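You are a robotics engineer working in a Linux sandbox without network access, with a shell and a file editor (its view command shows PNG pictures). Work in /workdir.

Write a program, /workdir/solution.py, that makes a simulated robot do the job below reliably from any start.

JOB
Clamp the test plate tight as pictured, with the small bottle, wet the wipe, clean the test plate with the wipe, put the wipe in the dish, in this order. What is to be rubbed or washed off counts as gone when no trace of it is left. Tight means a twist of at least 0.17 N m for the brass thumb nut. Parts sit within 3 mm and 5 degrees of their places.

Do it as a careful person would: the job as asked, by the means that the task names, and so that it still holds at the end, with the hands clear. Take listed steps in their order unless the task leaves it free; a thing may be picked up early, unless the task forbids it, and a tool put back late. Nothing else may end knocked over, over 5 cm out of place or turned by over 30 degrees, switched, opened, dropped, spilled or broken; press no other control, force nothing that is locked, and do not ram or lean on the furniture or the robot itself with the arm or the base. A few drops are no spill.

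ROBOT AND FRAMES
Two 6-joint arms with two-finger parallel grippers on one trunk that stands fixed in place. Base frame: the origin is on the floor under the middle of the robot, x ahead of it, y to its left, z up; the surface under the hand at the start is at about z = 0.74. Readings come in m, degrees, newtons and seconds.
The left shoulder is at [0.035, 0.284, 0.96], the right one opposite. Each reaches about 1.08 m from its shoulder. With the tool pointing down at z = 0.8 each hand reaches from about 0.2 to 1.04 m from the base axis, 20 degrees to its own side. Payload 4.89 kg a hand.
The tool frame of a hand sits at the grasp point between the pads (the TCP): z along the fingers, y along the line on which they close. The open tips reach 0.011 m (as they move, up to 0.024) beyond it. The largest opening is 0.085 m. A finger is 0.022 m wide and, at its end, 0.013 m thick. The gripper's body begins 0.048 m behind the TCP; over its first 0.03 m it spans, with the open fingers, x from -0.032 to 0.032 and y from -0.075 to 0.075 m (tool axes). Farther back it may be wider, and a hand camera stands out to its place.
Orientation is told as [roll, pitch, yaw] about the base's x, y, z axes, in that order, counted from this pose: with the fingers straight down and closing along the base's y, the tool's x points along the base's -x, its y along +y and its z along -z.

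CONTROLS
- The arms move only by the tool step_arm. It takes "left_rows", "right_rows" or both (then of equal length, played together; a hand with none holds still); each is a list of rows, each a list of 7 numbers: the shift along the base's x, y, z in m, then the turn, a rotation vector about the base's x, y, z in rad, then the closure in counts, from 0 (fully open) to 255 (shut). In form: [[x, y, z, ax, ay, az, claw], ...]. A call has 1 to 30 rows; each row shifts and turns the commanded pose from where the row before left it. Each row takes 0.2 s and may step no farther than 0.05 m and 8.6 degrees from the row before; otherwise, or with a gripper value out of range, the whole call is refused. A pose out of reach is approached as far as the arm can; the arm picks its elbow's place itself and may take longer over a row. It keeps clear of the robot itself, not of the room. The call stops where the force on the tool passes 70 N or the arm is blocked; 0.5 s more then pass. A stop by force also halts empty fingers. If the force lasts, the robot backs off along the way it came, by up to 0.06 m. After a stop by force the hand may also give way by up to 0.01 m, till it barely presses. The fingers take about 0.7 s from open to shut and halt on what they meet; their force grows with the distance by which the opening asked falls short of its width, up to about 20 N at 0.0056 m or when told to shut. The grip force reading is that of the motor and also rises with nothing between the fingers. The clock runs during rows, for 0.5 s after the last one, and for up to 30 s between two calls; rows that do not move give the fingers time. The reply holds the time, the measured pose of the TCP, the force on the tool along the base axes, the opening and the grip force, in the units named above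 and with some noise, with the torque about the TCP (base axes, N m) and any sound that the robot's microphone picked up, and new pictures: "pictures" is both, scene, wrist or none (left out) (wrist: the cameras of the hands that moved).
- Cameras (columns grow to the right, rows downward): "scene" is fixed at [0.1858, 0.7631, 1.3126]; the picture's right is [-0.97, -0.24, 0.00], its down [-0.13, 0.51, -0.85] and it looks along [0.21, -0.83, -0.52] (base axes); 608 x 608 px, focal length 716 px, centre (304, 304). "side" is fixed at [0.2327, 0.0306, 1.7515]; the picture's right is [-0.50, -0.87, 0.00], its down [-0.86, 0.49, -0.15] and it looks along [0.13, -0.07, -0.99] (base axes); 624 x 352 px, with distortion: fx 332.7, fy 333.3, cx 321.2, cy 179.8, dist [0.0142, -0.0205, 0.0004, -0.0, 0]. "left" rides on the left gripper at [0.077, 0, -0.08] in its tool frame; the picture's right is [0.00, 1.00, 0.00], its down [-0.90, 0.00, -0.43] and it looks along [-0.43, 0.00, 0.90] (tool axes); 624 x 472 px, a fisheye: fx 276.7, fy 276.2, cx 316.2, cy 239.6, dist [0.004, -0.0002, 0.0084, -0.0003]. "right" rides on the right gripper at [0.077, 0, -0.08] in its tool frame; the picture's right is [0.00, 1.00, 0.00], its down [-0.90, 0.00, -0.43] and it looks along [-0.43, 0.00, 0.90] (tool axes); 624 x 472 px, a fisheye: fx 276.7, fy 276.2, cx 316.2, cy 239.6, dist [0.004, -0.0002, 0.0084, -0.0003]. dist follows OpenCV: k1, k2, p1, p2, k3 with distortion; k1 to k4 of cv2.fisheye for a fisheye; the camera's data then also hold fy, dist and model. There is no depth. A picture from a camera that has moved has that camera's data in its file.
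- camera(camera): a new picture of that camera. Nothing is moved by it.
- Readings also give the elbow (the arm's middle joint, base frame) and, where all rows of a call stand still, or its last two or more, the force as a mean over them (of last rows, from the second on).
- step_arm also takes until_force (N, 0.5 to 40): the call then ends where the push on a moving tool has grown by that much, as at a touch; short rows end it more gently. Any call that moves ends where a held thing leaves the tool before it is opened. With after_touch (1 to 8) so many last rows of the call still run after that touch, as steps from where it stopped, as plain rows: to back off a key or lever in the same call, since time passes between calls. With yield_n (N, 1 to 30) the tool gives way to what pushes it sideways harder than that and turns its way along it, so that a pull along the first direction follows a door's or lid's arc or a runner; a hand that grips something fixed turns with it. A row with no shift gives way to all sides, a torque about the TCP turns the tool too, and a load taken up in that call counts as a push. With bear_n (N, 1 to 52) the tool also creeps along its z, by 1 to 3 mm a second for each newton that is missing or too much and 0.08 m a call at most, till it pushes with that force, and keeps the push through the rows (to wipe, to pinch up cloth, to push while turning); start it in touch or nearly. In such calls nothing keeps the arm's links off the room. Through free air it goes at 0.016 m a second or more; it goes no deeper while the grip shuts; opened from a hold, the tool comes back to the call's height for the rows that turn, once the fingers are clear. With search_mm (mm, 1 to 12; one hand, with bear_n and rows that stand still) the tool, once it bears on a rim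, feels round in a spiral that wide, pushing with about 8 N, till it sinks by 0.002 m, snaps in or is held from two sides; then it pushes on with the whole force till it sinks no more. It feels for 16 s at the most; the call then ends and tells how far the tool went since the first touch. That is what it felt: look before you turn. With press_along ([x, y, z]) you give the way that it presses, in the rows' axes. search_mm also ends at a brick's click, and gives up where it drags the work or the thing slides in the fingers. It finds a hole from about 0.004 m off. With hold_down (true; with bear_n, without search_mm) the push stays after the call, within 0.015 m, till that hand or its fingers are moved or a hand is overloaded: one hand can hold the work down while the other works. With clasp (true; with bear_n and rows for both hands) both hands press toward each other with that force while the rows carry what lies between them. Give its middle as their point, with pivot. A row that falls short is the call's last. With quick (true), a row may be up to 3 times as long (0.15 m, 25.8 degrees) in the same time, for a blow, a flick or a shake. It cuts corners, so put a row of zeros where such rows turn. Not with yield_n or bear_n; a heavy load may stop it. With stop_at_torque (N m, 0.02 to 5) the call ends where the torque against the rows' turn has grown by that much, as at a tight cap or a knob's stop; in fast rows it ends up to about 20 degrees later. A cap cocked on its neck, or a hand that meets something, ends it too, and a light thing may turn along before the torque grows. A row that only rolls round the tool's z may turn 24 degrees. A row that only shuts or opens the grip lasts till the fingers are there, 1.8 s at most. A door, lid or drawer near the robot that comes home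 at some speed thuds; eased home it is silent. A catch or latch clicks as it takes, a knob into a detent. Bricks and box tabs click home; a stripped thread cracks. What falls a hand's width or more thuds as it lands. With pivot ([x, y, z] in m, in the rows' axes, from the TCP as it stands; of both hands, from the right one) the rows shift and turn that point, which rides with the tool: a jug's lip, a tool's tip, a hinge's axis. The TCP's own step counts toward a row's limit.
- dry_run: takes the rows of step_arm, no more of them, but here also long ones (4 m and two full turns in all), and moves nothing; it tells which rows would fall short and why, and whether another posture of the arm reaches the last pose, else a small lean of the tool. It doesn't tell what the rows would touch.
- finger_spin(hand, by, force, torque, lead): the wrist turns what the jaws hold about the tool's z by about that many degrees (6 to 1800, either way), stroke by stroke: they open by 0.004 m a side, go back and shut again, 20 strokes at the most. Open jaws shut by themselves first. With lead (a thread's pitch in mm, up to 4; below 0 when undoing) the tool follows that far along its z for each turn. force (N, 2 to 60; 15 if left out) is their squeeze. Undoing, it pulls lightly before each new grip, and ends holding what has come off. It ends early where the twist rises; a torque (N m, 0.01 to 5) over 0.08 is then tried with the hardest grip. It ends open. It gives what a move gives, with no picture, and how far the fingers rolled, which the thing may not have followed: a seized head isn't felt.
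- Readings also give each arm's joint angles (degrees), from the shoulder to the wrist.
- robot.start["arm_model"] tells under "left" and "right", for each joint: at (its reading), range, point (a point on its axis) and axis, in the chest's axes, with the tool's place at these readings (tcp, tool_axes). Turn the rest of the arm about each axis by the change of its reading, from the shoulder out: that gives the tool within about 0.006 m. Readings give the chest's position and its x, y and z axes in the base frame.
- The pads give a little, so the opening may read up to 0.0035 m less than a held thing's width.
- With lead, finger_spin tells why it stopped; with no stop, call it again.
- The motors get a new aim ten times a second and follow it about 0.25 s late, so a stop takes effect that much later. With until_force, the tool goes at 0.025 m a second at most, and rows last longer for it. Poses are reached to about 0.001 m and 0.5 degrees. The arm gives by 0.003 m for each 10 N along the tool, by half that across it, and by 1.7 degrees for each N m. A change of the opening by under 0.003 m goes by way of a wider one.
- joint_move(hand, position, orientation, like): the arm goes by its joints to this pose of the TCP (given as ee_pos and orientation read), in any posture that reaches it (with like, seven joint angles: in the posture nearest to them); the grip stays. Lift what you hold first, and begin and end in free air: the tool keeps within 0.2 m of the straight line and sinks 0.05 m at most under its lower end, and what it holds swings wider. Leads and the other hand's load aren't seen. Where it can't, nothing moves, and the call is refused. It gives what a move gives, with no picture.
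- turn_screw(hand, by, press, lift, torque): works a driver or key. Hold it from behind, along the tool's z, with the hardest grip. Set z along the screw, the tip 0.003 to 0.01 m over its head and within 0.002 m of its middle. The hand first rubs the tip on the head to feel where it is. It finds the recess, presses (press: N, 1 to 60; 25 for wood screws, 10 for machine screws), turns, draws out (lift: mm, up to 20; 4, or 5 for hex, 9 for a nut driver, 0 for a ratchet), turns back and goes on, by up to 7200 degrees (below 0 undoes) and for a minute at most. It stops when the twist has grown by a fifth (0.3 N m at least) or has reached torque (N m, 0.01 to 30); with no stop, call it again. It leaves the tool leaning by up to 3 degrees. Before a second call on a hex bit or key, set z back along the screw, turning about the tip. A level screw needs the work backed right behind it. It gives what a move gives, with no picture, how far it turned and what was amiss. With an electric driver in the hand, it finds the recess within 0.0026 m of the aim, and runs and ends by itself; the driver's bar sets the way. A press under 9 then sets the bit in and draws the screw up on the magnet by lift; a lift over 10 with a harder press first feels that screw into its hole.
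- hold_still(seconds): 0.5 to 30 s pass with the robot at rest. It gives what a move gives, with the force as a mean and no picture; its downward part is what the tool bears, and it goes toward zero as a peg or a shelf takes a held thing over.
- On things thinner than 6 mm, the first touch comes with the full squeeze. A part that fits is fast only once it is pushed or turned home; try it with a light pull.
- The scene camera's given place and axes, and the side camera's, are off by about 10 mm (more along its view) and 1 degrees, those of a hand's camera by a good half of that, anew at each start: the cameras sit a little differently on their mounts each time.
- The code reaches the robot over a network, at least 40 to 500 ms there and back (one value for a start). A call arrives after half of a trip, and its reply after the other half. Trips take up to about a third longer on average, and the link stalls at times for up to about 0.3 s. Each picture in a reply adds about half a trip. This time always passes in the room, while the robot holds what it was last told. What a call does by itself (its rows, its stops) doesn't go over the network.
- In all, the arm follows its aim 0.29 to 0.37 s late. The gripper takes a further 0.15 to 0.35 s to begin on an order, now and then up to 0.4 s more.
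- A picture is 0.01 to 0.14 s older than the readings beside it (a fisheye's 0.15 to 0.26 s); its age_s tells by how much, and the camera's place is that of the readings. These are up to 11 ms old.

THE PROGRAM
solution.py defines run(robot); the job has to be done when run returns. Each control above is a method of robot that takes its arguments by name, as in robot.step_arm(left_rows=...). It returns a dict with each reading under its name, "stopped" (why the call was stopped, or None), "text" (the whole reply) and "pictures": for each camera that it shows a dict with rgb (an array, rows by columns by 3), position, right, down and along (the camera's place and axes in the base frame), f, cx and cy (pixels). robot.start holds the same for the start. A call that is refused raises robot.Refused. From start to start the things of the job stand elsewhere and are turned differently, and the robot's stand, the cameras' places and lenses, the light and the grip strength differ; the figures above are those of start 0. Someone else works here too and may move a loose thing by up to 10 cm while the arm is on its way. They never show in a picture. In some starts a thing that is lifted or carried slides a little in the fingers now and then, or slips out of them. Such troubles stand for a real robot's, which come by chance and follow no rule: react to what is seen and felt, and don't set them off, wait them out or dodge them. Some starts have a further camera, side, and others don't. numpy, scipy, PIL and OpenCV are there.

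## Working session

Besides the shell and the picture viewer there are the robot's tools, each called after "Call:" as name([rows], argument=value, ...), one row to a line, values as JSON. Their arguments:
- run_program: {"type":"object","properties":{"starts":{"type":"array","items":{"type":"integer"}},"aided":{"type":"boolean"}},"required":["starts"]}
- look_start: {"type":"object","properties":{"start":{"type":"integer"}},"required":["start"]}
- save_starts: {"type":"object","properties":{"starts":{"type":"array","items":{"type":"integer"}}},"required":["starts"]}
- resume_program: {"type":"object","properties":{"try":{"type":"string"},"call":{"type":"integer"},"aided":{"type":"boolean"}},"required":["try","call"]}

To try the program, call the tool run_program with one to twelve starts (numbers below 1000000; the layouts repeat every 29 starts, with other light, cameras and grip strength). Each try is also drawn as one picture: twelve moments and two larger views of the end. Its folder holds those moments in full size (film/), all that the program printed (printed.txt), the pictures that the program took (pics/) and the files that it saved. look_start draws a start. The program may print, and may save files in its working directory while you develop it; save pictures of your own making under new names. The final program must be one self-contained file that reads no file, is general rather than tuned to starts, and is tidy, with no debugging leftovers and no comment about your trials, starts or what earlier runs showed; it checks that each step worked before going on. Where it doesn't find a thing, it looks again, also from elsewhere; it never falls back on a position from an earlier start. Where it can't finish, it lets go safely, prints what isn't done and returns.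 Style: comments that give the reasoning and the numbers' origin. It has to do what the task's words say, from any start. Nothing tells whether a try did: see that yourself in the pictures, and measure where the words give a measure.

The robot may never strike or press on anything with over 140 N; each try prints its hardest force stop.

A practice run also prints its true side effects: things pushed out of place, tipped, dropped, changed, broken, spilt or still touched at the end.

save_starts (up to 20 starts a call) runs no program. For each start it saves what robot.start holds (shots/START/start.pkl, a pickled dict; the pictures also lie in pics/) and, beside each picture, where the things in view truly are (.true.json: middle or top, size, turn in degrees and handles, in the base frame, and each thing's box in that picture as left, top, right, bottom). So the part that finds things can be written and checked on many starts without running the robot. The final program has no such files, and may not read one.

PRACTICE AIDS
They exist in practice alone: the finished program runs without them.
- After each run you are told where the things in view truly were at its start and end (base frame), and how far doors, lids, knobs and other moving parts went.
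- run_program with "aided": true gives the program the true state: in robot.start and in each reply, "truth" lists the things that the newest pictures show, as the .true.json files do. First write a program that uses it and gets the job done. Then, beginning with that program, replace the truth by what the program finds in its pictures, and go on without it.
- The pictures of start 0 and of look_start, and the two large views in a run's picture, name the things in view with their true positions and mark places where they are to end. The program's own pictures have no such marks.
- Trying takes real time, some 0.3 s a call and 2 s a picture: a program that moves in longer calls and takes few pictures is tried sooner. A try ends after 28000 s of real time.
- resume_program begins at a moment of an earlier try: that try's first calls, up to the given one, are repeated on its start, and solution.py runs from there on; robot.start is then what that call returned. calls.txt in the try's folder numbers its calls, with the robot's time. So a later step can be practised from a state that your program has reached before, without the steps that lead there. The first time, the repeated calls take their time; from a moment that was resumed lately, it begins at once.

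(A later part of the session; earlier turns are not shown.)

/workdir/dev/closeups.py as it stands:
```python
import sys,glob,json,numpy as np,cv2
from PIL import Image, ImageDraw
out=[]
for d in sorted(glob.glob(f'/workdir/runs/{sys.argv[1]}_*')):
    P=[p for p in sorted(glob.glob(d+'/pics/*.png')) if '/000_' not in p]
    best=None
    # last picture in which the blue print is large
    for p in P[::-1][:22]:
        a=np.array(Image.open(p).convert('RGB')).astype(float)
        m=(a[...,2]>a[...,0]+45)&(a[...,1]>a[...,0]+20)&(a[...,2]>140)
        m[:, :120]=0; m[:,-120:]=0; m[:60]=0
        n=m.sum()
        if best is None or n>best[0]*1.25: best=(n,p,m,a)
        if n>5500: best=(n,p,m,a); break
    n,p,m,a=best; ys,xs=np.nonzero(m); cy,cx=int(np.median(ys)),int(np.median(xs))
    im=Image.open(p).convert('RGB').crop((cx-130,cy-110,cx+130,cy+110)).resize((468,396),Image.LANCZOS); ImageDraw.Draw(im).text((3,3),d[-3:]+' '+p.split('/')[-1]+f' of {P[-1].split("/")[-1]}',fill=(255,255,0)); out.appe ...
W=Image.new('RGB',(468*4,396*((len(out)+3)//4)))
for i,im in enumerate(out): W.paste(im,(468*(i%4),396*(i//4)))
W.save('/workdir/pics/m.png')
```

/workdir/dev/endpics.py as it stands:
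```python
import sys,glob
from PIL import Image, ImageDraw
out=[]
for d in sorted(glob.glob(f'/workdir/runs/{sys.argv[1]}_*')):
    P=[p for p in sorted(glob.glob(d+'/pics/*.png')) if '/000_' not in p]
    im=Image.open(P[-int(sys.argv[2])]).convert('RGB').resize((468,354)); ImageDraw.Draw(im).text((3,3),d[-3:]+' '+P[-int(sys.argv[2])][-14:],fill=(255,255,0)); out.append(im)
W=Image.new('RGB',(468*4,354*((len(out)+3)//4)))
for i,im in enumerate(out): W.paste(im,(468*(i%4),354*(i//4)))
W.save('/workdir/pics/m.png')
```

Call:
run_program(starts=[521,524,525,526,527,528,529,530,531,532,533,534], aided=false)

```text
start 521: the program ran to its end; ended at 1003 s after 323 calls; force stops 0; side effects: none; picture: runs/067_start521/film.png
truly, at the start (base frame, m): test plate middle [0.745, 0.237, 0.749], turned -133.0 degrees; head clamp bar middle [0.853, 0.171, 0.746], turned -134.0 degrees; tail clamp bar middle [0.784, 0.008, 0.747], turned -142.0 degrees; brass thumb nut middle [0.716, -0.148, 0.747], turned 45.0 degrees; brass thumb nut middle [0.865, -0.021, 0.747], turned 17.0 degrees; small bottle middle [0.466, -0.19, 0.813], turned -81.0 degrees; wipe middle [0.383, -0.115, 0.743]; waste top [0.575, -0.248, 0.744], turned -138.0 degrees; small bottle flip lid middle [0.496, -0.185, 0.902], turned to 130.0 degrees (shut 0.0, open 140.0); small bottle cap middle [0.466, -0.19, 0.88], turned -81.0 degrees; dish middle [0.575, -0.248, 0.751], turned -138.0 degrees
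truly, at the end (base frame, m): test plate middle [0.568, -0.002, 0.765], turned -135.0 degrees; head clamp bar middle [0.605, -0.04, 0.763], turned -135.0 degrees; tail clamp bar middle [0.523, 0.043, 0.764], turned -135.0 degrees; brass thumb nut middle [0.648, 0.003, 0.777], turned 119.0 degrees; brass thumb nut middle [0.563, -0.082, 0.777], turned -83.0 degrees; small bottle middle [0.466, -0.189, 0.813], turned -81.0 degrees; wipe middle [0.582, -0.25, 0.747]; waste top [0.575, -0.248, 0.744], turned -138.0 degrees
truly, parts that move: small bottle flip lid turns from 0 (shut) to 140 (open) degrees: 130 at the start, 130 to 130.1 on the way, 130.1 at the end
Trouble: the nut doesn't run down
Done.

start 524: the program ran to its end; ended at 1344 s after 470 calls; force stops 0; side effects: none; picture: runs/067_start524/film.png
truly, at the start (base frame, m): test plate middle [0.327, 0.215, 0.749], turned -93.0 degrees; head clamp bar middle [0.445, 0.253, 0.746], turned -86.0 degrees; tail clamp bar middle [0.516, 0.194, 0.747], turned -91.0 degrees; brass thumb nut middle [0.465, 0.036, 0.747], turned 29.0 degrees; brass thumb nut middle [0.593, 0.202, 0.747], turned 107.0 degrees; small bottle middle [0.557, 0.005, 0.813], turned 102.0 degrees; wipe middle [0.302, -0.26, 0.743]; waste top [0.544, -0.171, 0.744], turned -100.0 degrees; small bottle flip lid middle [0.527, -0.001, 0.902], turned to 130.0 degrees (shut 0.0, open 140.0); small bottle cap middle [0.557, 0.005, 0.88], turned 102.0 degrees; leaflet middle [0.733, -0.031, 0.873], turned -87.0 degrees; dish middle [0.544, -0.171, 0.751], turned -100.0 degrees; keeper cap middle [0.402, 0.59, 0.874], turned -90.0 degrees; scrap tray middle [0.402, 0.455, 0.757], turned -90.0 degrees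; gum pipe middle [0.402, 0.695, 0.853], turned -90.0 degrees; steel roller middle [0.402, 0.695, 0.819], turned -90.0 degrees
truly, at the end (base frame, m): test plate middle [0.353, -0.05, 0.765], turned -90.0 degrees; head clamp bar middle [0.406, -0.051, 0.763], turned -90.0 degrees; tail clamp bar middle [0.289, -0.05, 0.764], turned 90.0 degrees; brass thumb nut middle [0.406, 0.01, 0.777], turned -161.0 degrees; brass thumb nut middle [0.406, -0.11, 0.777], turned -144.0 degrees; small bottle middle [0.559, 0.005, 0.813], turned 102.0 degrees; wipe middle [0.544, -0.17, 0.747]; waste top [0.544, -0.171, 0.744], turned -100.0 degrees; keeper cap middle [0.402, 0.59, 0.874], turned -90.0 degrees; gum pipe middle [0.402, 0.695, 0.853], turned -90.0 degrees; steel roller middle [0.402, 0.695, 0.819], turned -90.0 degrees; new blue roller middle [0.402, 0.695, 0.786], turned -90.0 degrees; scrap tray middle [0.402, 0.455, 0.757], turned -90.0 degrees
truly, parts that move: small bottle flip lid turns from 0 (shut) to 140 (open) degrees: 130 at the start, 130 to 130.1 on the way, 130.1 at the end
Trouble: stopped in row 9 (left hand): the held thing left the tool; the commanded pose is now the measured one
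Trouble: the red bar is not in the fingers as it should be
Trouble: the red bar is not in the fingers as it should be
Trouble: the red bar is not in the fingers as it should be
Trouble: the red bar is not in the fingers as it should be
Trouble: the red bar is not in the fingers as it should be
Done.

start 525: the program ran to its end; ended at 952 s after 344 calls; force stops 0; side effects: none; picture: runs/067_start525/film.png
truly, at the start (base frame, m): test plate middle [0.346, 0.209, 0.749], turned -89.0 degrees; head clamp bar middle [0.461, 0.255, 0.746], turned -92.0 degrees; tail clamp bar middle [0.523, 0.139, 0.747], turned -85.0 degrees; brass thumb nut middle [0.391, -0.246, 0.747], turned -42.0 degrees; brass thumb nut middle [0.582, 0.122, 0.747], turned -120.0 degrees; small bottle middle [0.525, -0.283, 0.813], turned -145.0 degrees; wipe middle [0.302, -0.26, 0.743]; waste top [0.559, -0.142, 0.744], turned -110.0 degrees; small bottle flip lid middle [0.542, -0.309, 0.902], turned to 130.0 degrees (shut 0.0, open 140.0); small bottle cap middle [0.525, -0.283, 0.88], turned -145.0 degrees; dish middle [0.559, -0.142, 0.751], turned -110.0 degrees; leaflet middle [0.751, 0.035, 0.873], turned -91.0 degrees; scrap tray middle [0.402, 0.455, 0.757], turned -90.0 degrees; keeper cap middle [0.402, 0.59, 0.874], turned -90.0 degrees
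truly, at the end (base frame, m): test plate middle [0.352, -0.05, 0.765], turned -90.0 degrees; head clamp bar middle [0.406, -0.051, 0.763], turned -90.0 degrees; tail clamp bar middle [0.289, -0.05, 0.764], turned 90.0 degrees; brass thumb nut middle [0.406, 0.01, 0.777], turned 130.0 degrees; brass thumb nut middle [0.406, -0.11, 0.777], turned -68.0 degrees; small bottle middle [0.521, -0.282, 0.813], turned -143.0 degrees; wipe middle [0.559, -0.14, 0.747]; waste top [0.559, -0.142, 0.744], turned -110.0 degrees; steel roller middle [0.402, 0.695, 0.819], turned -90.0 degrees; small bottle flip lid middle [0.54, -0.307, 0.902], turned to 130.1 degrees (shut 0.0, open 140.0); new blue roller middle [0.402, 0.695, 0.786], turned -90.0 degrees; small bottle cap middle [0.521, -0.282, 0.88], turned -143.0 degrees; scrap tray middle [0.402, 0.455, 0.757], turned -90.0 degrees
truly, parts that move: small bottle flip lid turns from 0 (shut) to 140 (open) degrees: 130 at the start, 130 to 130.1 on the way, 130.1 at the end
Trouble: the nut is not where it was
Trouble: the nut is not where it was
Done.

start 526: the program ran to its end; ended at 1012 s after 317 calls; force stops 0; side effects: none; picture: runs/067_start526/film.png
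truly, at the start (base frame, m): test plate middle [0.371, 0.182, 0.749], turned -1.0 degrees; head clamp bar middle [0.516, 0.248, 0.746], turned -82.0 degrees; tail clamp bar middle [0.638, 0.241, 0.747], turned -94.0 degrees; brass thumb nut middle [0.567, 0.034, 0.747], turned 48.0 degrees; brass thumb nut middle [0.584, 0.082, 0.747], turned -78.0 degrees; small bottle middle [0.577, -0.039, 0.813], turned 75.0 degrees; wipe middle [0.352, -0.26, 0.743]; waste top [0.585, -0.24, 0.744], turned 116.0 degrees; small bottle flip lid middle [0.547, -0.031, 0.902], turned to 130.0 degrees (shut 0.0, open 140.0); small bottle cap middle [0.577, -0.039, 0.88], turned 75.0 degrees; keeper cap middle [0.452, 0.59, 0.874], turned -90.0 degrees; scrap tray middle [0.452, 0.455, 0.757], turned -90.0 degrees; dish middle [0.585, -0.24, 0.751], turned 116.0 degrees; leaflet middle [0.793, 0.038, 0.873], turned -91.0 degrees; leaflet middle [0.741, 0.695, 0.873], turned -90.0 degrees; gum pipe middle [0.452, 0.695, 0.853], turned -90.0 degrees
truly, at the end (base frame, m): test plate middle [0.402, -0.05, 0.765], turned -90.0 degrees; head clamp bar middle [0.456, -0.05, 0.763], turned 90.0 degrees; tail clamp bar middle [0.339, -0.05, 0.764], turned -90.0 degrees; brass thumb nut middle [0.456, 0.01, 0.777], turned -171.0 degrees; brass thumb nut middle [0.456, -0.11, 0.777], turned 136.0 degrees; small bottle middle [0.58, -0.038, 0.813], turned 75.0 degrees; wipe middle [0.588, -0.24, 0.747]; waste top [0.585, -0.24, 0.744], turned 116.0 degrees; keeper cap middle [0.452, 0.59, 0.874], turned -90.0 degrees; gum pipe middle [0.452, 0.695, 0.853], turned -90.0 degrees; steel roller middle [0.452, 0.695, 0.819], turned -90.0 degrees; keeper cap middle [0.452, 0.8, 0.874],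 turned -90.0 degrees; new blue roller middle [0.452, 0.695, 0.786], turned -90.0 degrees; scrap tray middle [0.452, 0.455, 0.757], turned -90.0 degrees
truly, parts that move: small bottle flip lid turns from 0 (shut) to 140 (open) degrees: 130 at the start, 130 to 130.1 on the way, 130.1 at the end
Trouble: the silver bar is not where it was
Done.

start 527: the program ran to its end; ended at 1151 s after 330 calls; force stops 0; side effects: none; picture: runs/067_start527/film.png
truly, at the start (base frame, m): test plate middle [0.45, 0.207, 0.749], turned -38.0 degrees; head clamp bar middle [0.665, 0.158, 0.746], turned 85.0 degrees; tail clamp bar middle [0.609, 0.211, 0.747], turned -93.0 degrees; brass thumb nut middle [0.663, -0.006, 0.747], turned -86.0 degrees; brass thumb nut middle [0.498, -0.159, 0.747], turned -71.0 degrees; small bottle middle [0.514, -0.247, 0.813], turned -29.0 degrees; wipe middle [0.402, -0.21, 0.743]; waste top [0.627, -0.157, 0.744], turned -89.0 degrees; small bottle flip lid middle [0.529, -0.22, 0.902], turned to 130.0 degrees (shut 0.0, open 140.0); small bottle cap middle [0.514, -0.247, 0.88], turned -29.0 degrees; dish middle [0.627, -0.157, 0.751], turned -89.0 degrees; scrap tray middle [0.502, 0.505, 0.757], turned -90.0 degrees; keeper cap middle [0.502, 0.64, 0.874], turned -90.0 degrees; leaflet middle [0.823, 0.003, 0.873], turned -86.0 degrees
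truly, at the end (base frame, m): test plate middle [0.453, 0.0, 0.765], turned -90.0 degrees; head clamp bar middle [0.506, 0.0, 0.763], turned -90.0 degrees; tail clamp bar middle [0.389, 0.0, 0.764], turned -90.0 degrees; brass thumb nut middle [0.506, 0.06, 0.777], turned 75.0 degrees; brass thumb nut middle [0.506, -0.06, 0.777], turned -13.0 degrees; small bottle middle [0.516, -0.245, 0.813], turned -29.0 degrees; wipe middle [0.622, -0.157, 0.746]; waste top [0.627, -0.157, 0.744], turned -89.0 degrees; keeper cap middle [0.502, 0.64, 0.874], turned -90.0 degrees; gum pipe middle [0.502, 0.745, 0.853], turned -90.0 degrees; steel roller middle [0.502, 0.745, 0.819], turned -90.0 degrees; scrap tray middle [0.502, 0.505, 0.757], turned -90.0 degrees; small bottle cap middle [0.516, -0.245, 0.88], turned -29.0 degrees; new blue roller middle [0.502, 0.745, 0.786], turned -90.0 degrees; small bottle flip lid middle [0.531, -0.218, 0.902], turned to 130.1 degrees (shut 0.0, open 140.0)
truly, parts that move: small bottle flip lid turns from 0 (shut) to 140 (open) degrees: 130 at the start, 130 to 130.1 on the way, 130.1 at the end
Trouble: the silver bar is not where it was
Done.

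start 528: the program ran to its end; ended at 916 s after 274 calls; force stops 0; side effects: none; picture: runs/067_start528/film.png
truly, at the start (base frame, m): test plate middle [0.42, 0.206, 0.749], turned 14.0 degrees; head clamp bar middle [0.568, 0.241, 0.746], turned -88.0 degrees; tail clamp bar middle [0.612, 0.219, 0.747], turned -92.0 degrees; brass thumb nut middle [0.686, 0.29, 0.747], turned 119.0 degrees; brass thumb nut middle [0.677, 0.07, 0.747], turned -146.0 degrees; small bottle middle [0.532, -0.277, 0.813], turned -37.0 degrees; wipe middle [0.402, -0.26, 0.743]; waste top [0.628, -0.156, 0.744], turned -93.0 degrees; small bottle flip lid middle [0.55, -0.252, 0.902], turned to 130.0 degrees (shut 0.0, open 140.0); small bottle cap middle [0.532, -0.277, 0.88], turned -37.0 degrees; dish middle [0.628, -0.156, 0.751], turned -93.0 degrees; leaflet middle [0.819, -0.002, 0.873], turned -87.0 degrees; scrap tray middle [0.502, 0.455, 0.757], turned -90.0 degrees; keeper cap middle [0.502, 0.59, 0.874], turned -90.0 degrees; gum pipe middle [0.502, 0.695, 0.853], turned -90.0 degrees; steel roller middle [0.502, 0.695, 0.819], turned -90.0 degrees
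truly, at the end (base frame, m): test plate middle [0.453, -0.049, 0.765], turned -90.0 degrees; head clamp bar middle [0.506, -0.05, 0.763], turned -90.0 degrees; tail clamp bar middle [0.389, -0.05, 0.764], turned -90.0 degrees; brass thumb nut middle [0.506, -0.11, 0.777], turned -107.0 degrees; brass thumb nut middle [0.506, 0.01, 0.777], turned 16.0 degrees; small bottle middle [0.533, -0.277, 0.813], turned -38.0 degrees; wipe middle [0.628, -0.155, 0.746]; waste top [0.628, -0.156, 0.744], turned -93.0 degrees; keeper cap middle [0.502, 0.59, 0.874], turned -90.0 degrees; gum pipe middle [0.502, 0.695, 0.853], turned -90.0 degrees; steel roller middle [0.502, 0.695, 0.819], turned -90.0 degrees; small bottle cap middle [0.533, -0.277, 0.88], turned -38.0 degrees; new blue roller middle [0.502, 0.695, 0.786], turned -90.0 degrees; small bottle flip lid middle [0.552, -0.252, 0.902], turned to 130.1 degrees (shut 0.0, open 140.0); scrap tray middle [0.502, 0.455, 0.757], turned -90.0 degrees
truly, parts that move: small bottle flip lid turns from 0 (shut) to 140 (open) degrees: 130 at the start, 130 to 130.1 on the way, 130.1 at the end
Done.

start 529: the program ran to its end; ended at 956 s after 275 calls; force stops 0; side effects: none; picture: runs/067_start529/film.png
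truly, at the start (base frame, m): test plate middle [0.449, 0.211, 0.749], turned -90.0 degrees; head clamp bar middle [0.558, 0.27, 0.746], turned -92.0 degrees; tail clamp bar middle [0.652, 0.139, 0.747], turned -93.0 degrees; brass thumb nut middle [0.512, -0.315, 0.747], turned 61.0 degrees; brass thumb nut middle [0.571, 0.069, 0.747], turned -158.0 degrees; small bottle middle [0.481, -0.232, 0.813], turned 159.0 degrees; wipe middle [0.402, -0.26, 0.743]; waste top [0.658, -0.19, 0.744], turned -171.0 degrees; small bottle flip lid middle [0.47, -0.261, 0.902], turned to 130.0 degrees (shut 0.0, open 140.0); small bottle cap middle [0.481, -0.232, 0.88], turned 159.0 degrees; dish middle [0.658, -0.19, 0.751], turned -171.0 degrees; leaflet middle [0.818, 0.116, 0.873], turned -86.0 degrees; scrap tray middle [0.502, 0.455, 0.757], turned -90.0 degrees; keeper cap middle [0.502, 0.59, 0.874], turned -90.0 degrees
truly, at the end (base frame, m): test plate middle [0.453, -0.051, 0.765], turned -90.0 degrees; head clamp bar middle [0.507, -0.051, 0.763], turned -90.0 degrees; tail clamp bar middle [0.389, -0.05, 0.764], turned -90.0 degrees; brass thumb nut middle [0.506, -0.11, 0.777], turned -106.0 degrees; brass thumb nut middle [0.506, 0.01, 0.777], turned -5.0 degrees; small bottle middle [0.511, -0.233, 0.813], turned 158.0 degrees; wipe middle [0.663, -0.189, 0.746]; waste top [0.658, -0.19, 0.744], turned -171.0 degrees; keeper cap middle [0.502, 0.59, 0.874], turned -90.0 degrees; gum pipe middle [0.502, 0.695, 0.853], turned -90.0 degrees; steel roller middle [0.502, 0.695, 0.819], turned -90.0 degrees; keeper cap middle [0.502, 0.8, 0.874], turned -90.0 degrees; small bottle flip lid middle [0.5, -0.261, 0.902], turned to 130.1 degrees (shut 0.0, open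 140.0); new blue roller middle [0.502, 0.695, 0.786], turned -90.0 degrees; scrap tray middle [0.502, 0.455, 0.757], turned -90.0 degrees; small bottle cap middle [0.511, -0.233, 0.88], turned 158.0 degrees
truly, parts that move: small bottle flip lid turns from 0 (shut) to 140 (open) degrees: 130 at the start, 130 to 130.1 on the way, 130.1 at the end
Done.

start 530: the program ran to its end; ended at 986 s after 265 calls; force stops 0; side effects: none; picture: runs/067_start530/film.png
truly, at the start (base frame, m): test plate middle [0.362, 0.123, 0.749], turned -93.0 degrees; head clamp bar middle [0.496, 0.166, 0.746], turned -81.0 degrees; tail clamp bar middle [0.551, 0.107, 0.747], turned -92.0 degrees; brass thumb nut middle [0.582, -0.079, 0.747], turned -151.0 degrees; brass thumb nut middle [0.603, 0.028, 0.747], turned 152.0 degrees; small bottle middle [0.438, -0.395, 0.813], turned 94.0 degrees; wipe middle [0.352, -0.36, 0.743]; waste top [0.602, -0.222, 0.744], turned -88.0 degrees; small bottle cap middle [0.438, -0.395, 0.88], turned 94.0 degrees; small bottle flip lid middle [0.407, -0.397, 0.902], turned to 130.0 degrees (shut 0.0, open 140.0); dish middle [0.602, -0.222, 0.751], turned -88.0 degrees; scrap tray middle [0.452, 0.355, 0.757], turned -90.0 degrees; leaflet middle [0.786, -0.054, 0.873], turned -93.0 degrees; keeper cap middle [0.452, 0.49, 0.874], turned -90.0 degrees
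truly, at the end (base frame, m): test plate middle [0.403, -0.15, 0.765], turned -90.0 degrees; head clamp bar middle [0.456, -0.15, 0.763], turned -90.0 degrees; tail clamp bar middle [0.339, -0.15, 0.764], turned -90.0 degrees; brass thumb nut middle [0.456, -0.09, 0.777], turned 0.0 degrees; brass thumb nut middle [0.456, -0.21, 0.777], turned -66.0 degrees; small bottle middle [0.452, -0.395, 0.813], turned 94.0 degrees; wipe middle [0.606, -0.219, 0.746]; waste top [0.602, -0.222, 0.744], turned -88.0 degrees; keeper cap middle [0.452, 0.49, 0.874], turned -90.0 degrees; small bottle flip lid middle [0.422, -0.397, 0.902], turned to 130.1 degrees (shut 0.0, open 140.0); gum pipe middle [0.452, 0.595, 0.853], turned -90.0 degrees; small bottle cap middle [0.452, -0.395, 0.88], turned 94.0 degrees; steel roller middle [0.452, 0.595, 0.819], turned -90.0 degrees; new blue roller middle [0.452, 0.595, 0.786], turned -90.0 degrees
truly, parts that move: small bottle flip lid turns from 0 (shut) to 140 (open) degrees: 130 at the start, 130 to 130.1 on the way, 130.1 at the end
Done.

start 531: the program ran to its end; ended at 907 s after 281 calls; force stops 0; side effects: none; picture: runs/067_start531/film.png
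truly, at the start (base frame, m): test plate middle [0.366, 0.224, 0.749], turned -95.0 degrees; head clamp bar middle [0.487, 0.262, 0.746], turned 91.0 degrees; tail clamp bar middle [0.544, 0.19, 0.747], turned -95.0 degrees; brass thumb nut middle [0.59, 0.033, 0.747], turned 20.0 degrees; brass thumb nut middle [0.607, 0.089, 0.747], turned 54.0 degrees; small bottle middle [0.466, -0.289, 0.813], turned 72.0 degrees; wipe middle [0.352, -0.26, 0.743]; waste top [0.566, -0.125, 0.744], turned -87.0 degrees; small bottle flip lid middle [0.437, -0.279, 0.902], turned to 130.0 degrees (shut 0.0, open 140.0); small bottle cap middle [0.466, -0.289, 0.88], turned 72.0 degrees; dish middle [0.566, -0.125, 0.751], turned -87.0 degrees; keeper cap middle [0.452, 0.59, 0.874], turned -90.0 degrees; leaflet middle [0.769, 0.052, 0.873], turned -96.0 degrees; scrap tray middle [0.452, 0.455, 0.757], turned -90.0 degrees; leaflet middle [0.741, 0.695, 0.873], turned -90.0 degrees; gum pipe middle [0.452, 0.695, 0.853], turned -90.0 degrees
truly, at the end (base frame, m): test plate middle [0.402, -0.051, 0.765], turned -90.0 degrees; head clamp bar middle [0.456, -0.05, 0.763], turned 90.0 degrees; tail clamp bar middle [0.339, -0.05, 0.764], turned -90.0 degrees; brass thumb nut middle [0.456, 0.01, 0.777], turned 176.0 degrees; brass thumb nut middle [0.456, -0.11, 0.777], turned -172.0 degrees; small bottle middle [0.471, -0.271, 0.813], turned 72.0 degrees; wipe middle [0.567, -0.123, 0.747]; waste top [0.566, -0.125, 0.744], turned -87.0 degrees; keeper cap middle [0.452, 0.59, 0.874], turned -90.0 degrees; gum pipe middle [0.452, 0.695, 0.853], turned -90.0 degrees; steel roller middle [0.452, 0.695, 0.819], turned -90.0 degrees; keeper cap middle [0.452, 0.8, 0.874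], turned -90.0 degrees; small bottle flip lid middle [0.442, -0.261, 0.902], turned to 130.1 degrees (shut 0.0, open 140.0); small bottle cap middle [0.471, -0.271, 0.88], turned 72.0 degrees; new blue roller middle [0.452, 0.695, 0.786], turned -90.0 degrees; scrap tray middle [0.452, 0.455, 0.757], turned -90.0 degrees
truly, parts that move: small bottle flip lid turns from 0 (shut) to 140 (open) degrees: 130 at the start, 130 to 130.1 on the way, 130.1 at the end
Trouble: the bottle is not where it was
Done.

start 532: the program ran to its end; ended at 1079 s after 300 calls; force stops 0; side effects: none; picture: runs/067_start532/film.png
truly, at the start (base frame, m): test plate middle [0.423, 0.111, 0.749], turned -84.0 degrees; head clamp bar middle [0.545, 0.156, 0.746], turned -95.0 degrees; tail clamp bar middle [0.692, 0.07, 0.747], turned -91.0 degrees; brass thumb nut middle [0.506, -0.34, 0.747], turned 93.0 degrees; brass thumb nut middle [0.617, -0.045, 0.747], turned 151.0 degrees; small bottle middle [0.571, -0.402, 0.813], turned 132.0 degrees; wipe middle [0.402, -0.36, 0.743]; waste top [0.639, -0.237, 0.744], turned -96.0 degrees; small bottle cap middle [0.571, -0.402, 0.88], turned 132.0 degrees; small bottle flip lid middle [0.548, -0.423, 0.902], turned to 130.0 degrees (shut 0.0, open 140.0); leaflet middle [0.838, -0.194, 0.873], turned -94.0 degrees; dish middle [0.639, -0.237, 0.751], turned -96.0 degrees; scrap tray middle [0.502, 0.355, 0.757], turned -90.0 degrees; keeper cap middle [0.502, 0.49, 0.874], turned -90.0 degrees; gum pipe middle [0.502, 0.595, 0.853], turned -90.0 degrees; steel roller middle [0.502, 0.595, 0.819], turned -90.0 degrees
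truly, at the end (base frame, m): test plate middle [0.453, -0.15, 0.765], turned -90.0 degrees; head clamp bar middle [0.506, -0.15, 0.763], turned -90.0 degrees; tail clamp bar middle [0.389, -0.15, 0.764], turned -90.0 degrees; brass thumb nut middle [0.506, -0.21, 0.777], turned -125.0 degrees; brass thumb nut middle [0.506, -0.09, 0.777], turned -63.0 degrees; small bottle middle [0.57, -0.403, 0.813], turned 131.0 degrees; wipe middle [0.641, -0.234, 0.746]; waste top [0.639, -0.237, 0.744], turned -96.0 degrees; keeper cap middle [0.502, 0.49, 0.874], turned -90.0 degrees; small bottle flip lid middle [0.547, -0.423, 0.902], turned to 130.1 degrees (shut 0.0, open 140.0); gum pipe middle [0.502, 0.595, 0.853], turned -90.0 degrees; keeper cap middle [0.502, 0.7, 0.874], turned -90.0 degrees; steel roller middle [0.502, 0.595, 0.819], turned -90.0 degrees; small bottle cap middle [0.57, -0.403, 0.88], turned 131.0 degrees; new blue roller middle [0.502, 0.595, 0.786], turned -90.0 degrees
truly, parts that move: small bottle flip lid turns from 0 (shut) to 140 (open) degrees: 130 at the start, 130 to 130.1 on the way, 130.1 at the end
Trouble: stopped in row 11 (left hand): the held thing left the tool; the commanded pose is now the measured one
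Done.

start 533: the program ran to its end; ended at 1756 s after 561 calls; force stops 0; side effects: none; picture: runs/067_start533/film.png
truly, at the start (base frame, m): test plate middle [0.316, 0.091, 0.749], turned 70.0 degrees; head clamp bar middle [0.458, 0.222, 0.746], turned -86.0 degrees; tail clamp bar middle [0.507, 0.195, 0.747], turned -90.0 degrees; brass thumb nut middle [0.59, 0.119, 0.747], turned 34.0 degrees; brass thumb nut middle [0.495, -0.004, 0.747], turned -127.0 degrees; small bottle middle [0.431, -0.259, 0.813], turned 55.0 degrees; wipe middle [0.302, -0.26, 0.743]; waste top [0.547, -0.161, 0.744], turned -91.0 degrees; small bottle cap middle [0.431, -0.259, 0.88], turned 55.0 degrees; small bottle flip lid middle [0.406, -0.241, 0.902], turned to 130.0 degrees (shut 0.0, open 140.0); dish middle [0.547, -0.161, 0.751], turned -91.0 degrees; leaflet middle [0.753, -0.034, 0.873], turned -84.0 degrees; scrap tray middle [0.402, 0.455, 0.757], turned -90.0 degrees; keeper cap middle [0.402, 0.59, 0.874], turned -90.0 degrees
truly, at the end (base frame, m): test plate middle [0.351, -0.051, 0.765], turned -90.0 degrees; head clamp bar middle [0.406, -0.051, 0.763], turned -90.0 degrees; tail clamp bar middle [0.289, -0.05, 0.764], turned 90.0 degrees; brass thumb nut middle [0.406, -0.11, 0.777], turned 146.0 degrees; brass thumb nut middle [0.406, 0.01, 0.777], turned 15.0 degrees; small bottle middle [0.433, -0.262, 0.813], turned 55.0 degrees; wipe middle [0.55, -0.159, 0.747]; waste top [0.547, -0.161, 0.744], turned -91.0 degrees; keeper cap middle [0.402, 0.59, 0.874], turned -90.0 degrees; gum pipe middle [0.402, 0.695, 0.853], turned -90.0 degrees; steel roller middle [0.402, 0.695, 0.819], turned -90.0 degrees; keeper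 cap middle [0.402, 0.8, 0.874], turned -90.0 degrees; new blue roller middle [0.402, 0.695, 0.786], turned -90.0 degrees; small bottle flip lid middle [0.408, -0.244, 0.902], turned to 130.1 degrees (shut 0.0, open 140.0); small bottle cap middle [0.433, -0.262, 0.88], turned 55.0 degrees; scrap tray middle [0.402, 0.455, 0.757], turned -90.0 degrees
truly, parts that move: small bottle flip lid turns from 0 (shut) to 140 (open) degrees: 130 at the start, 130 to 130.1 on the way, 130.1 at the end
Done.

start 534: the program ran to its end; ended at 951 s after 280 calls; force stops 0; side effects: none; picture: runs/067_start534/film.png
truly, at the start (base frame, m): test plate middle [0.349, 0.263, 0.749], turned -87.0 degrees; head clamp bar middle [0.656, 0.158, 0.746], turned -91.0 degrees; tail clamp bar middle [0.56, 0.231, 0.747], turned -99.0 degrees; brass thumb nut middle [0.496, 0.184, 0.747], turned -141.0 degrees; brass thumb nut middle [0.485, -0.162, 0.747], turned -143.0 degrees; small bottle middle [0.485, -0.238, 0.813], turned 87.0 degrees; wipe middle [0.352, -0.21, 0.743]; waste top [0.588, -0.127, 0.744], turned -87.0 degrees; small bottle flip lid middle [0.454, -0.236, 0.902], turned to 130.0 degrees (shut 0.0, open 140.0); small bottle cap middle [0.485, -0.238, 0.88], turned 87.0 degrees; keeper cap middle [0.452, 0.64, 0.874], turned -90.0 degrees; scrap tray middle [0.452, 0.505, 0.757], turned -90.0 degrees; dish middle [0.588, -0.127, 0.751], turned -87.0 degrees; gum pipe middle [0.452, 0.745, 0.853], turned -90.0 degrees; leaflet middle [0.801, 0.055, 0.873], turned -87.0 degrees; steel roller middle [0.452, 0.745, 0.819], turned -90.0 degrees
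truly, at the end (base frame, m): test plate middle [0.402, -0.001, 0.765], turned -90.0 degrees; head clamp bar middle [0.456, -0.001, 0.763], turned -90.0 degrees; tail clamp bar middle [0.339, 0.0, 0.764], turned -90.0 degrees; brass thumb nut middle [0.456, 0.06, 0.777], turned 16.0 degrees; brass thumb nut middle [0.456, -0.06, 0.777], turned -98.0 degrees; small bottle middle [0.502, -0.239, 0.813], turned 87.0 degrees; wipe middle [0.591, -0.125, 0.747]; waste top [0.588, -0.127, 0.744], turned -87.0 degrees; keeper cap middle [0.452, 0.64, 0.874], turned -90.0 degrees; gum pipe middle [0.452, 0.745, 0.853], turned -90.0 degrees; steel roller middle [0.452, 0.745, 0.819], turned -90.0 degrees; small bottle flip lid middle [0.471, -0.237, 0.902], turned to 130.1 degrees (shut 0.0, open 140.0); scrap tray middle [0.452, 0.505, 0.757], turned -90.0 degrees; keeper cap middle [0.452, 0.85, 0.874], turned -90.0 degrees; new blue roller middle [0.452, 0.745, 0.786], turned -90.0 degrees; small bottle cap middle [0.502, -0.239, 0.88], turned 87.0 degrees
truly, parts that move: small bottle flip lid turns from 0 (shut) to 140 (open) degrees: 130 at the start, 130 to 130.1 on the way, 130.1 at the end
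Done.
```

```bash
cd /workdir; python3 dev/endpics.py 067 1; cp pics/m.png pics/e067.png; python3 dev/closeups.py 067; cp pics/m.png pics/c067.png; cat dev/mm.py; ls runs/067_start524; ls runs/067_start524/pics/*.png | xargs -n1 basename | tr '\n' ' '; echo; grep -n "finger_spin" runs/067_start521/calls.txt runs/067_start524/calls.txt; ls runs/067_start521/pics/*.png | xargs -n1 basename | tr '\n' ' '
```

```text
import glob,sys
from PIL import Image, ImageDraw
# mm.py run from to : montage of pictures whose file numbers lie in the range
P=[p for p in sorted(glob.glob(f'/workdir/runs/{sys.argv[1]}/pics/*.png')) if int(sys.argv[2])<=int(p.split('/')[-1][:3])<=int(sys.argv[3])]
out=[]
for p in P:
    im=Image.open(p).convert('RGB').resize((468,354)); ImageDraw.Draw(im).text((3,3),p.split('/')[-1],fill=(255,255,0)); out.append(im)
W=Image.new('RGB',(468*4,354*((len(out)+3)//4)))
for i,im in enumerate(out): W.paste(im,(468*(i%4),354*(i//4)))
W.save('/workdir/pics/'+(sys.argv[4] if len(sys.argv)>4 else 'm')+'.png')
calls.txt
film
film.png
pics
printed.txt
solution.py
000_left.png 000_right.png 000_scene.png 000_side.png 001_right.png 002_left.png 006_right.png 009_right.png 011_right.png 014_right.png 016_right.png 019_right.png 021_right.png 024_right.png 028_left.png 030_left.png 033_left.png 035_left.png 038_left.png 040_left.png 043_left.png 046_left.png 049_left.png 050_left.png 057_left.png 058_left.png 063_left.png 071_left.png 074_left.png 076_left.png 082_left.png 083_left.png 102_left.png 105_left.png 110_left.png 125_left.png 128_left.png 129_left.png 135_left.png 137_left.png 144_left.png 148_left.png 152_left.png 156_left.png 157_left.png 162_left.png 164_left.png 169_left.png 173_left.png 177_left.png 181_left.png 182_left.png 187_left.png 193_left.png 197_left.png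 199_left.png 202_left.png 203_left.png 209_left.png 216_left.png 218_left.png 220_left.png 223_left.png 224_left.png 229_left.png 236_left.png 238_left.png 240_left.png 244_left.png 245_left.png 250_left.png 257_left.png 259_left.png 261_left.png 264_left.png 265_left.png 270_left.png 277_left.png 279_left.png 281_left.png 285_right.png 286_right.png 291_right.png 299_left.png 301_left.png 303_left.png 306_left.png 307_left.png 312_left.png 319_left.png 321_left.png 323_left.png 325_left.png 326_left.png 332_left.png 334_left.png 357_left.png 359_left.png 361_left.png 363_left.png 414_right.png 426_right.png 435_right.png 438_left.png 441_left.png 443_left.png 444_left.png 445_left.png 468_left.png 478_left.png 480_left.png 489_left.png 491_left.png 493_left.png 494_left.png 507_left.png 515_left.png 516_left.png 
runs/067_start521/calls.txt:101:101 270.8 s finger_spin
runs/067_start521/calls.txt:104:104 347.6 s finger_spin
runs/067_start521/calls.txt:107:107 398.8 s finger_spin
runs/067_start521/calls.txt:151:151 538.8 s finger_spin
runs/067_start521/calls.txt:158:158 599.1 s finger_spin
runs/067_start521/calls.txt:161:161 661.5 s finger_spin
runs/067_start524/calls.txt:115:115 302.4 s finger_spin
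runs/067_start524/calls.txt:118:118 379.0 s finger_spin
runs/067_start524/calls.txt:121:121 426.0 s finger_spin
runs/067_start524/calls.txt:136:136 503.7 s finger_spin
runs/067_start524/calls.txt:139:139 578.5 s finger_spin
runs/067_start524/calls.txt:142:142 624.8 s finger_spin
000_left.png 000_right.png 000_scene.png 000_side.png 001_right.png 002_left.png 006_right.png 008_right.png 010_right.png 013_right.png 015_right.png 018_right.png 020_right.png 023_right.png 027_left.png 029_left.png 032_left.png 034_left.png 037_left.png 039_left.png 042_left.png 045_left.png 048_left.png 049_left.png 056_left.png 057_left.png 062_left.png 069_left.png 080_left.png 083_left.png 084_left.png 090_left.png 092_left.png 107_left.png 109_left.png 111_left.png 116_left.png 117_left.png 126_left.png 130_left.png 135_left.png 143_right.png 145_right.png 160_right.png 162_right.png 164_right.png 169_right.png 170_right.png 183_right.png 187_right.png 191_right.png 195_right.png 199_right.png 200_right.png 205_right.png 206_right.png 211_right.png 217_right.png 225_right.png 232_right.png 235_right.png 252_right.png 254_right.png 256_right.png 258_right.png 260_right.png 271_right.png 280_right.png 282_right.png 286_right.png 288_right.png 289_right.png 290_right.png 313_right.png 322_right.png 324_right.png 334_right.png 336_right.png 338_right.png 339_right.png 353_right.png 361_right.png 362_right.png 
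```

View /workdir/pics/e067.png

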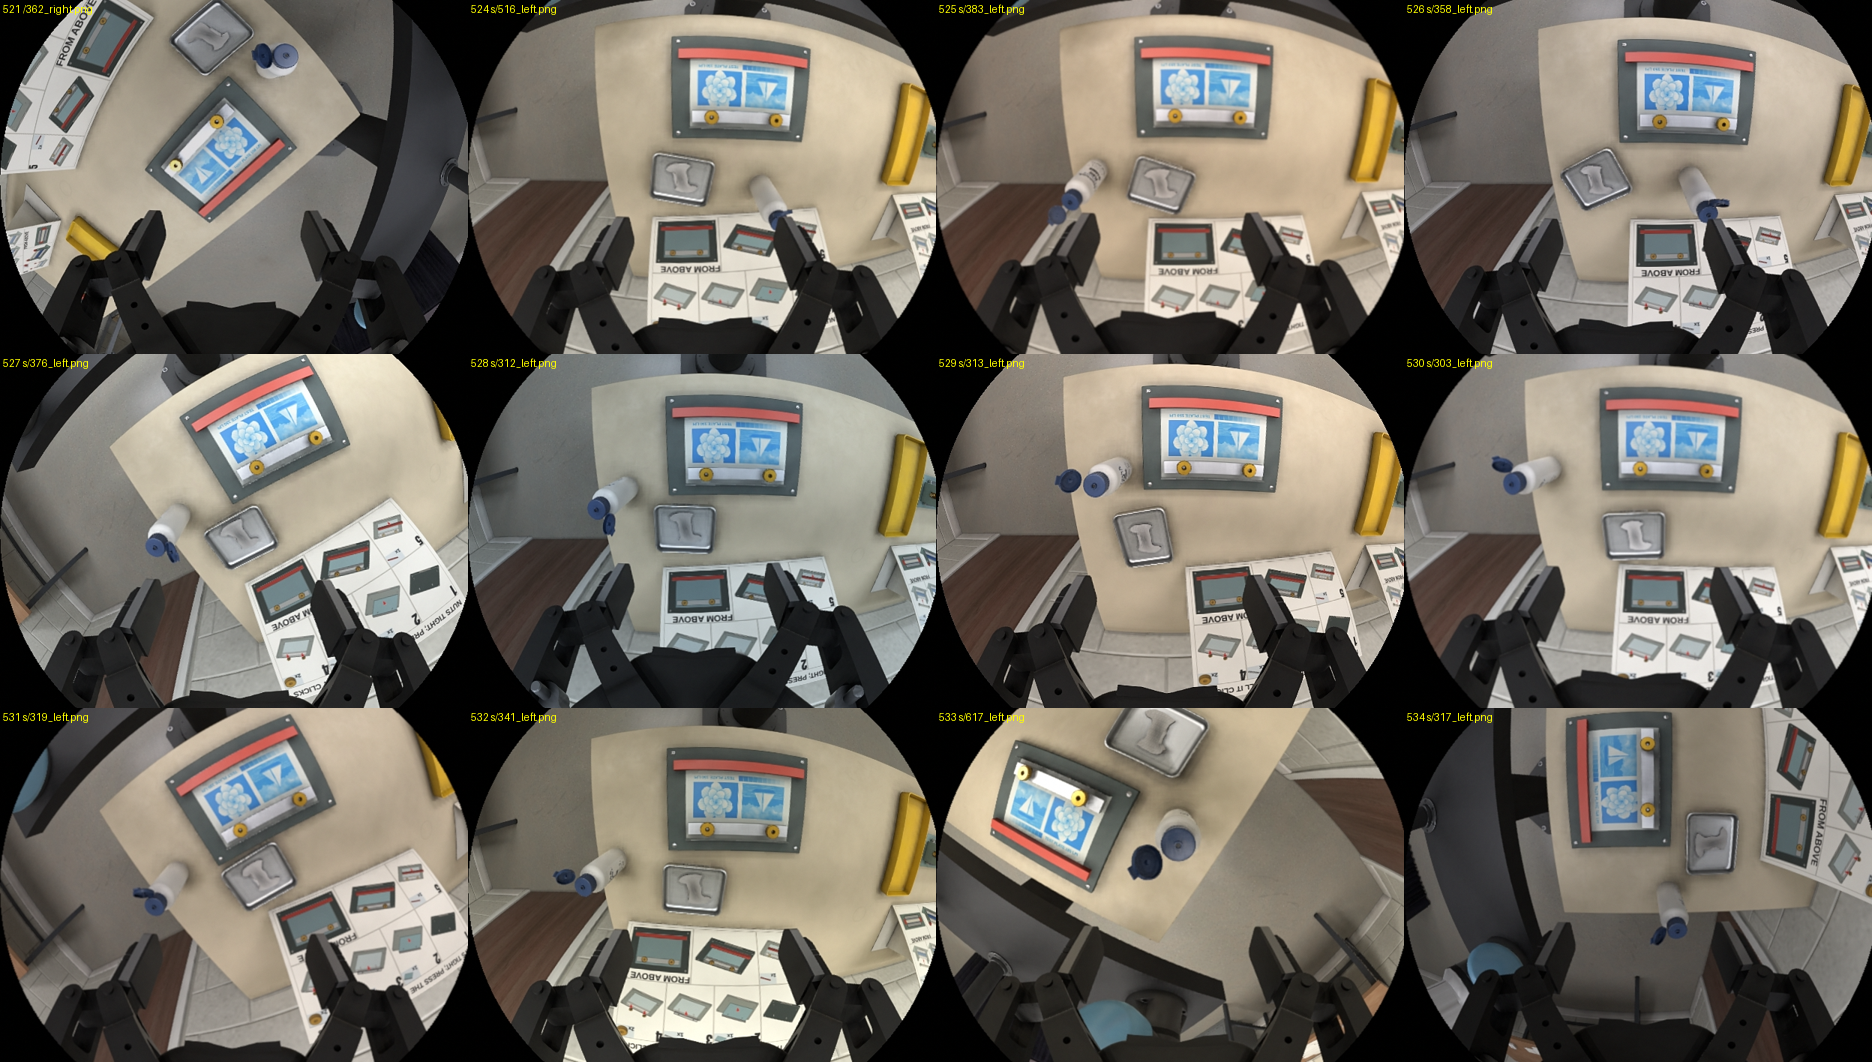

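View /workdir/pics/c067.png

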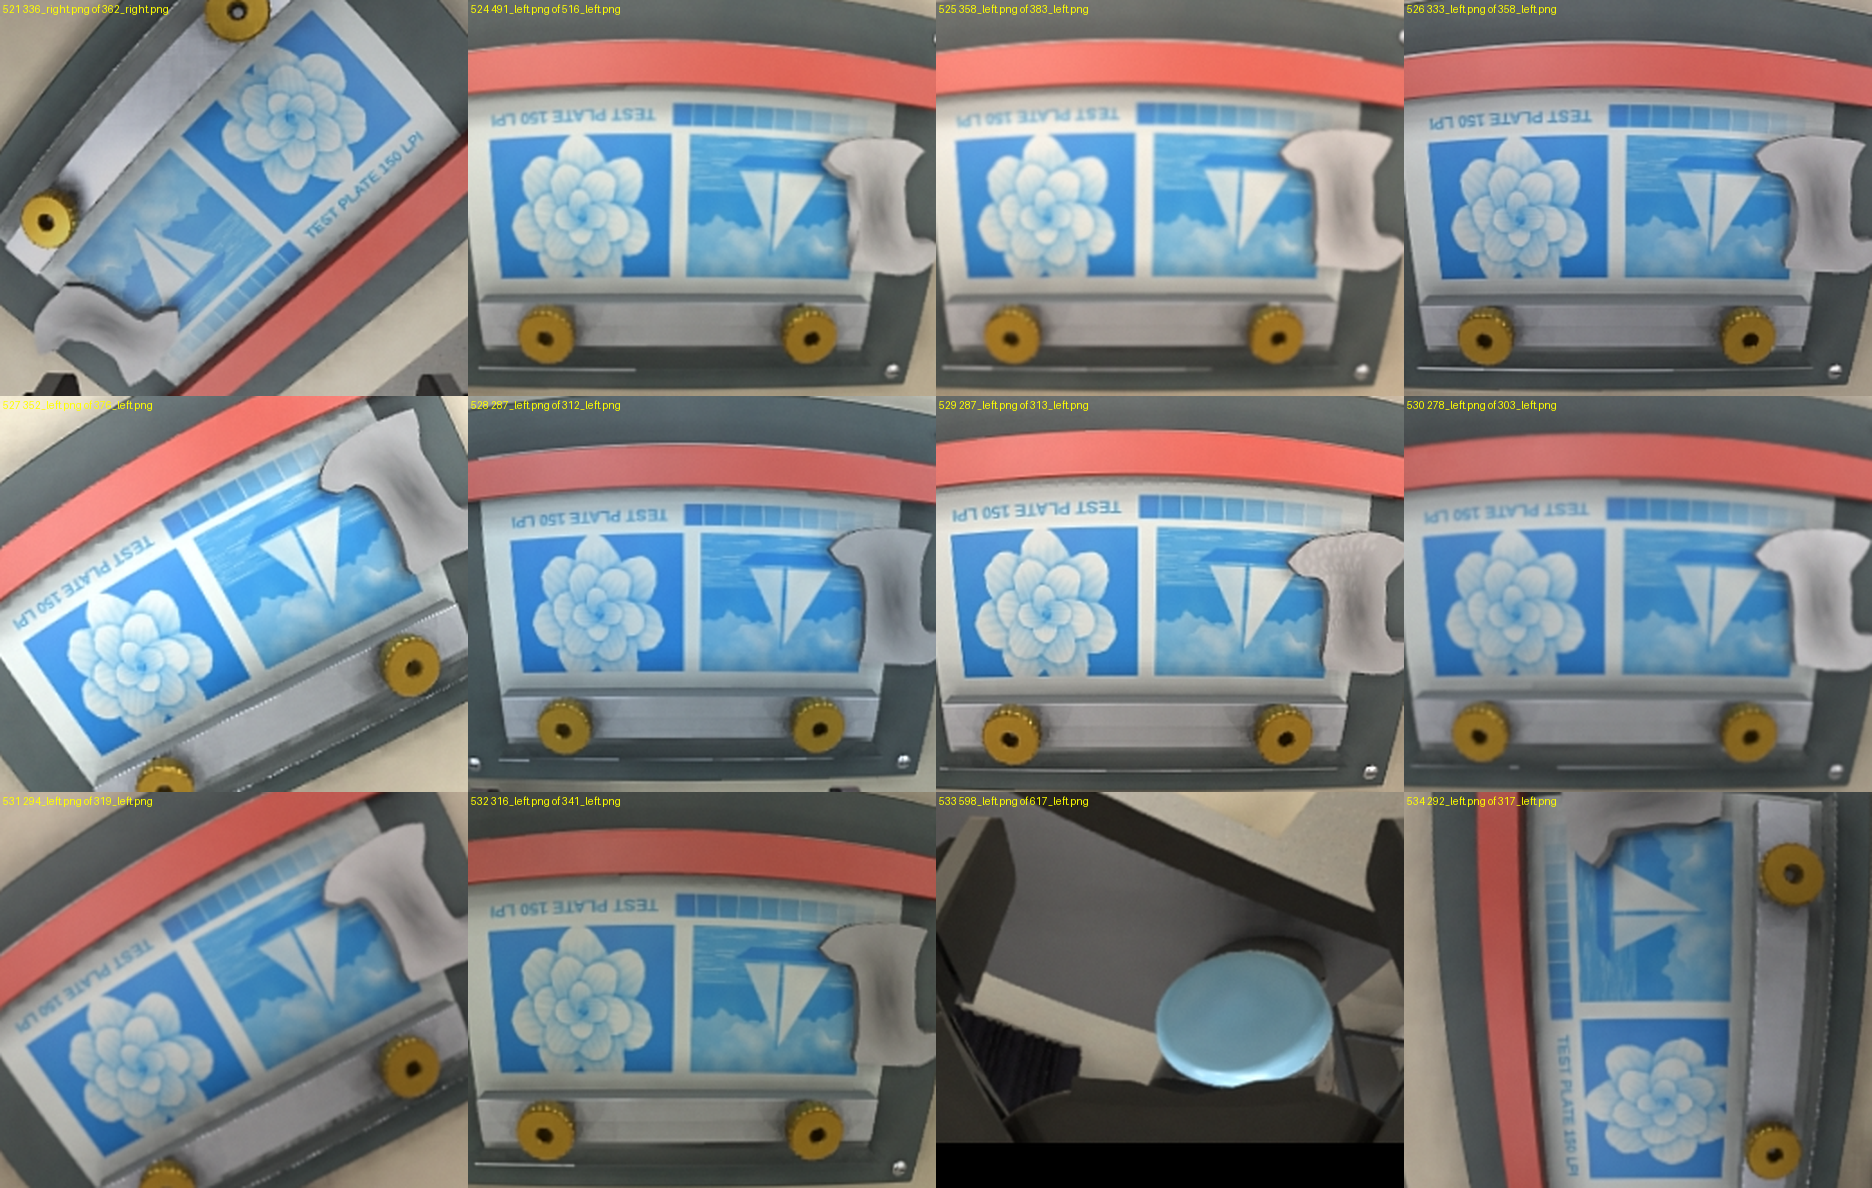

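```bash
cd /workdir && python3 dev/mm.py 067_start524 181 245 m1; python3 dev/mm.py 067_start524 250 363 m2;  ls runs/067_start533/pics/*.png | xargs -n1 basename | tail -22 | tr '\n' ' '; sed -n 125,175p runs/067_start521/calls.txt | tr '\n' ';'
```

```text
472_right.png 475_left.png 496_left.png 498_left.png 513_left.png 520_left.png 522_left.png 523_left.png 524_left.png 546_left.png 558_left.png 560_left.png 571_left.png 573_left.png 575_left.png 576_left.png 589_left.png 597_left.png 598_left.png 600_left.png 602_left.png 617_left.png 125 444.6 s step_arm;126 446.0 s step_arm;127 447.0 s step_arm;128 449.8 s step_arm;129 451.8 s step_arm;130 453.9 s step_arm;131 454.5 s dry_run;132 457.9 s step_arm;133 460.5 s dry_run;134 467.1 s step_arm;135 468.8 s step_arm;136 469.9 s step_arm;137 472.4 s step_arm;138 474.0 s step_arm;139 475.6 s step_arm;140 477.4 s step_arm;141 481.9 s step_arm;142 483.2 s step_arm;143 484.4 s step_arm;144 485.6 s step_arm;145 486.7 s step_arm;146 487.9 s step_arm;147 489.1 s step_arm;148 490.3 s step_arm;149 491.5 s step_arm;150 493.3 s step_arm;151 538.8 s finger_spin;152 544.8 s step_arm;153 546.3 s step_arm;154 547.9 s step_arm;155 548.7 s dry_run;156 552.9 s step_arm;157 554.4 s step_arm;158 599.1 s finger_spin;159 605.4 s step_arm;160 606.9 s step_arm;161 661.5 s finger_spin;162 667.1 s step_arm;163 668.6 s step_arm;164 669.6 s step_arm;165 670.1 s dry_run;166 676.0 s step_arm;167 677.7 s step_arm;168 678.8 s step_arm;169 681.3 s step_arm;170 682.7 s step_arm;171 684.3 s step_arm;172 686.1 s step_arm;173 690.4 s step_arm;174 691.7 s step_arm;175 692.9 s step_arm;
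```

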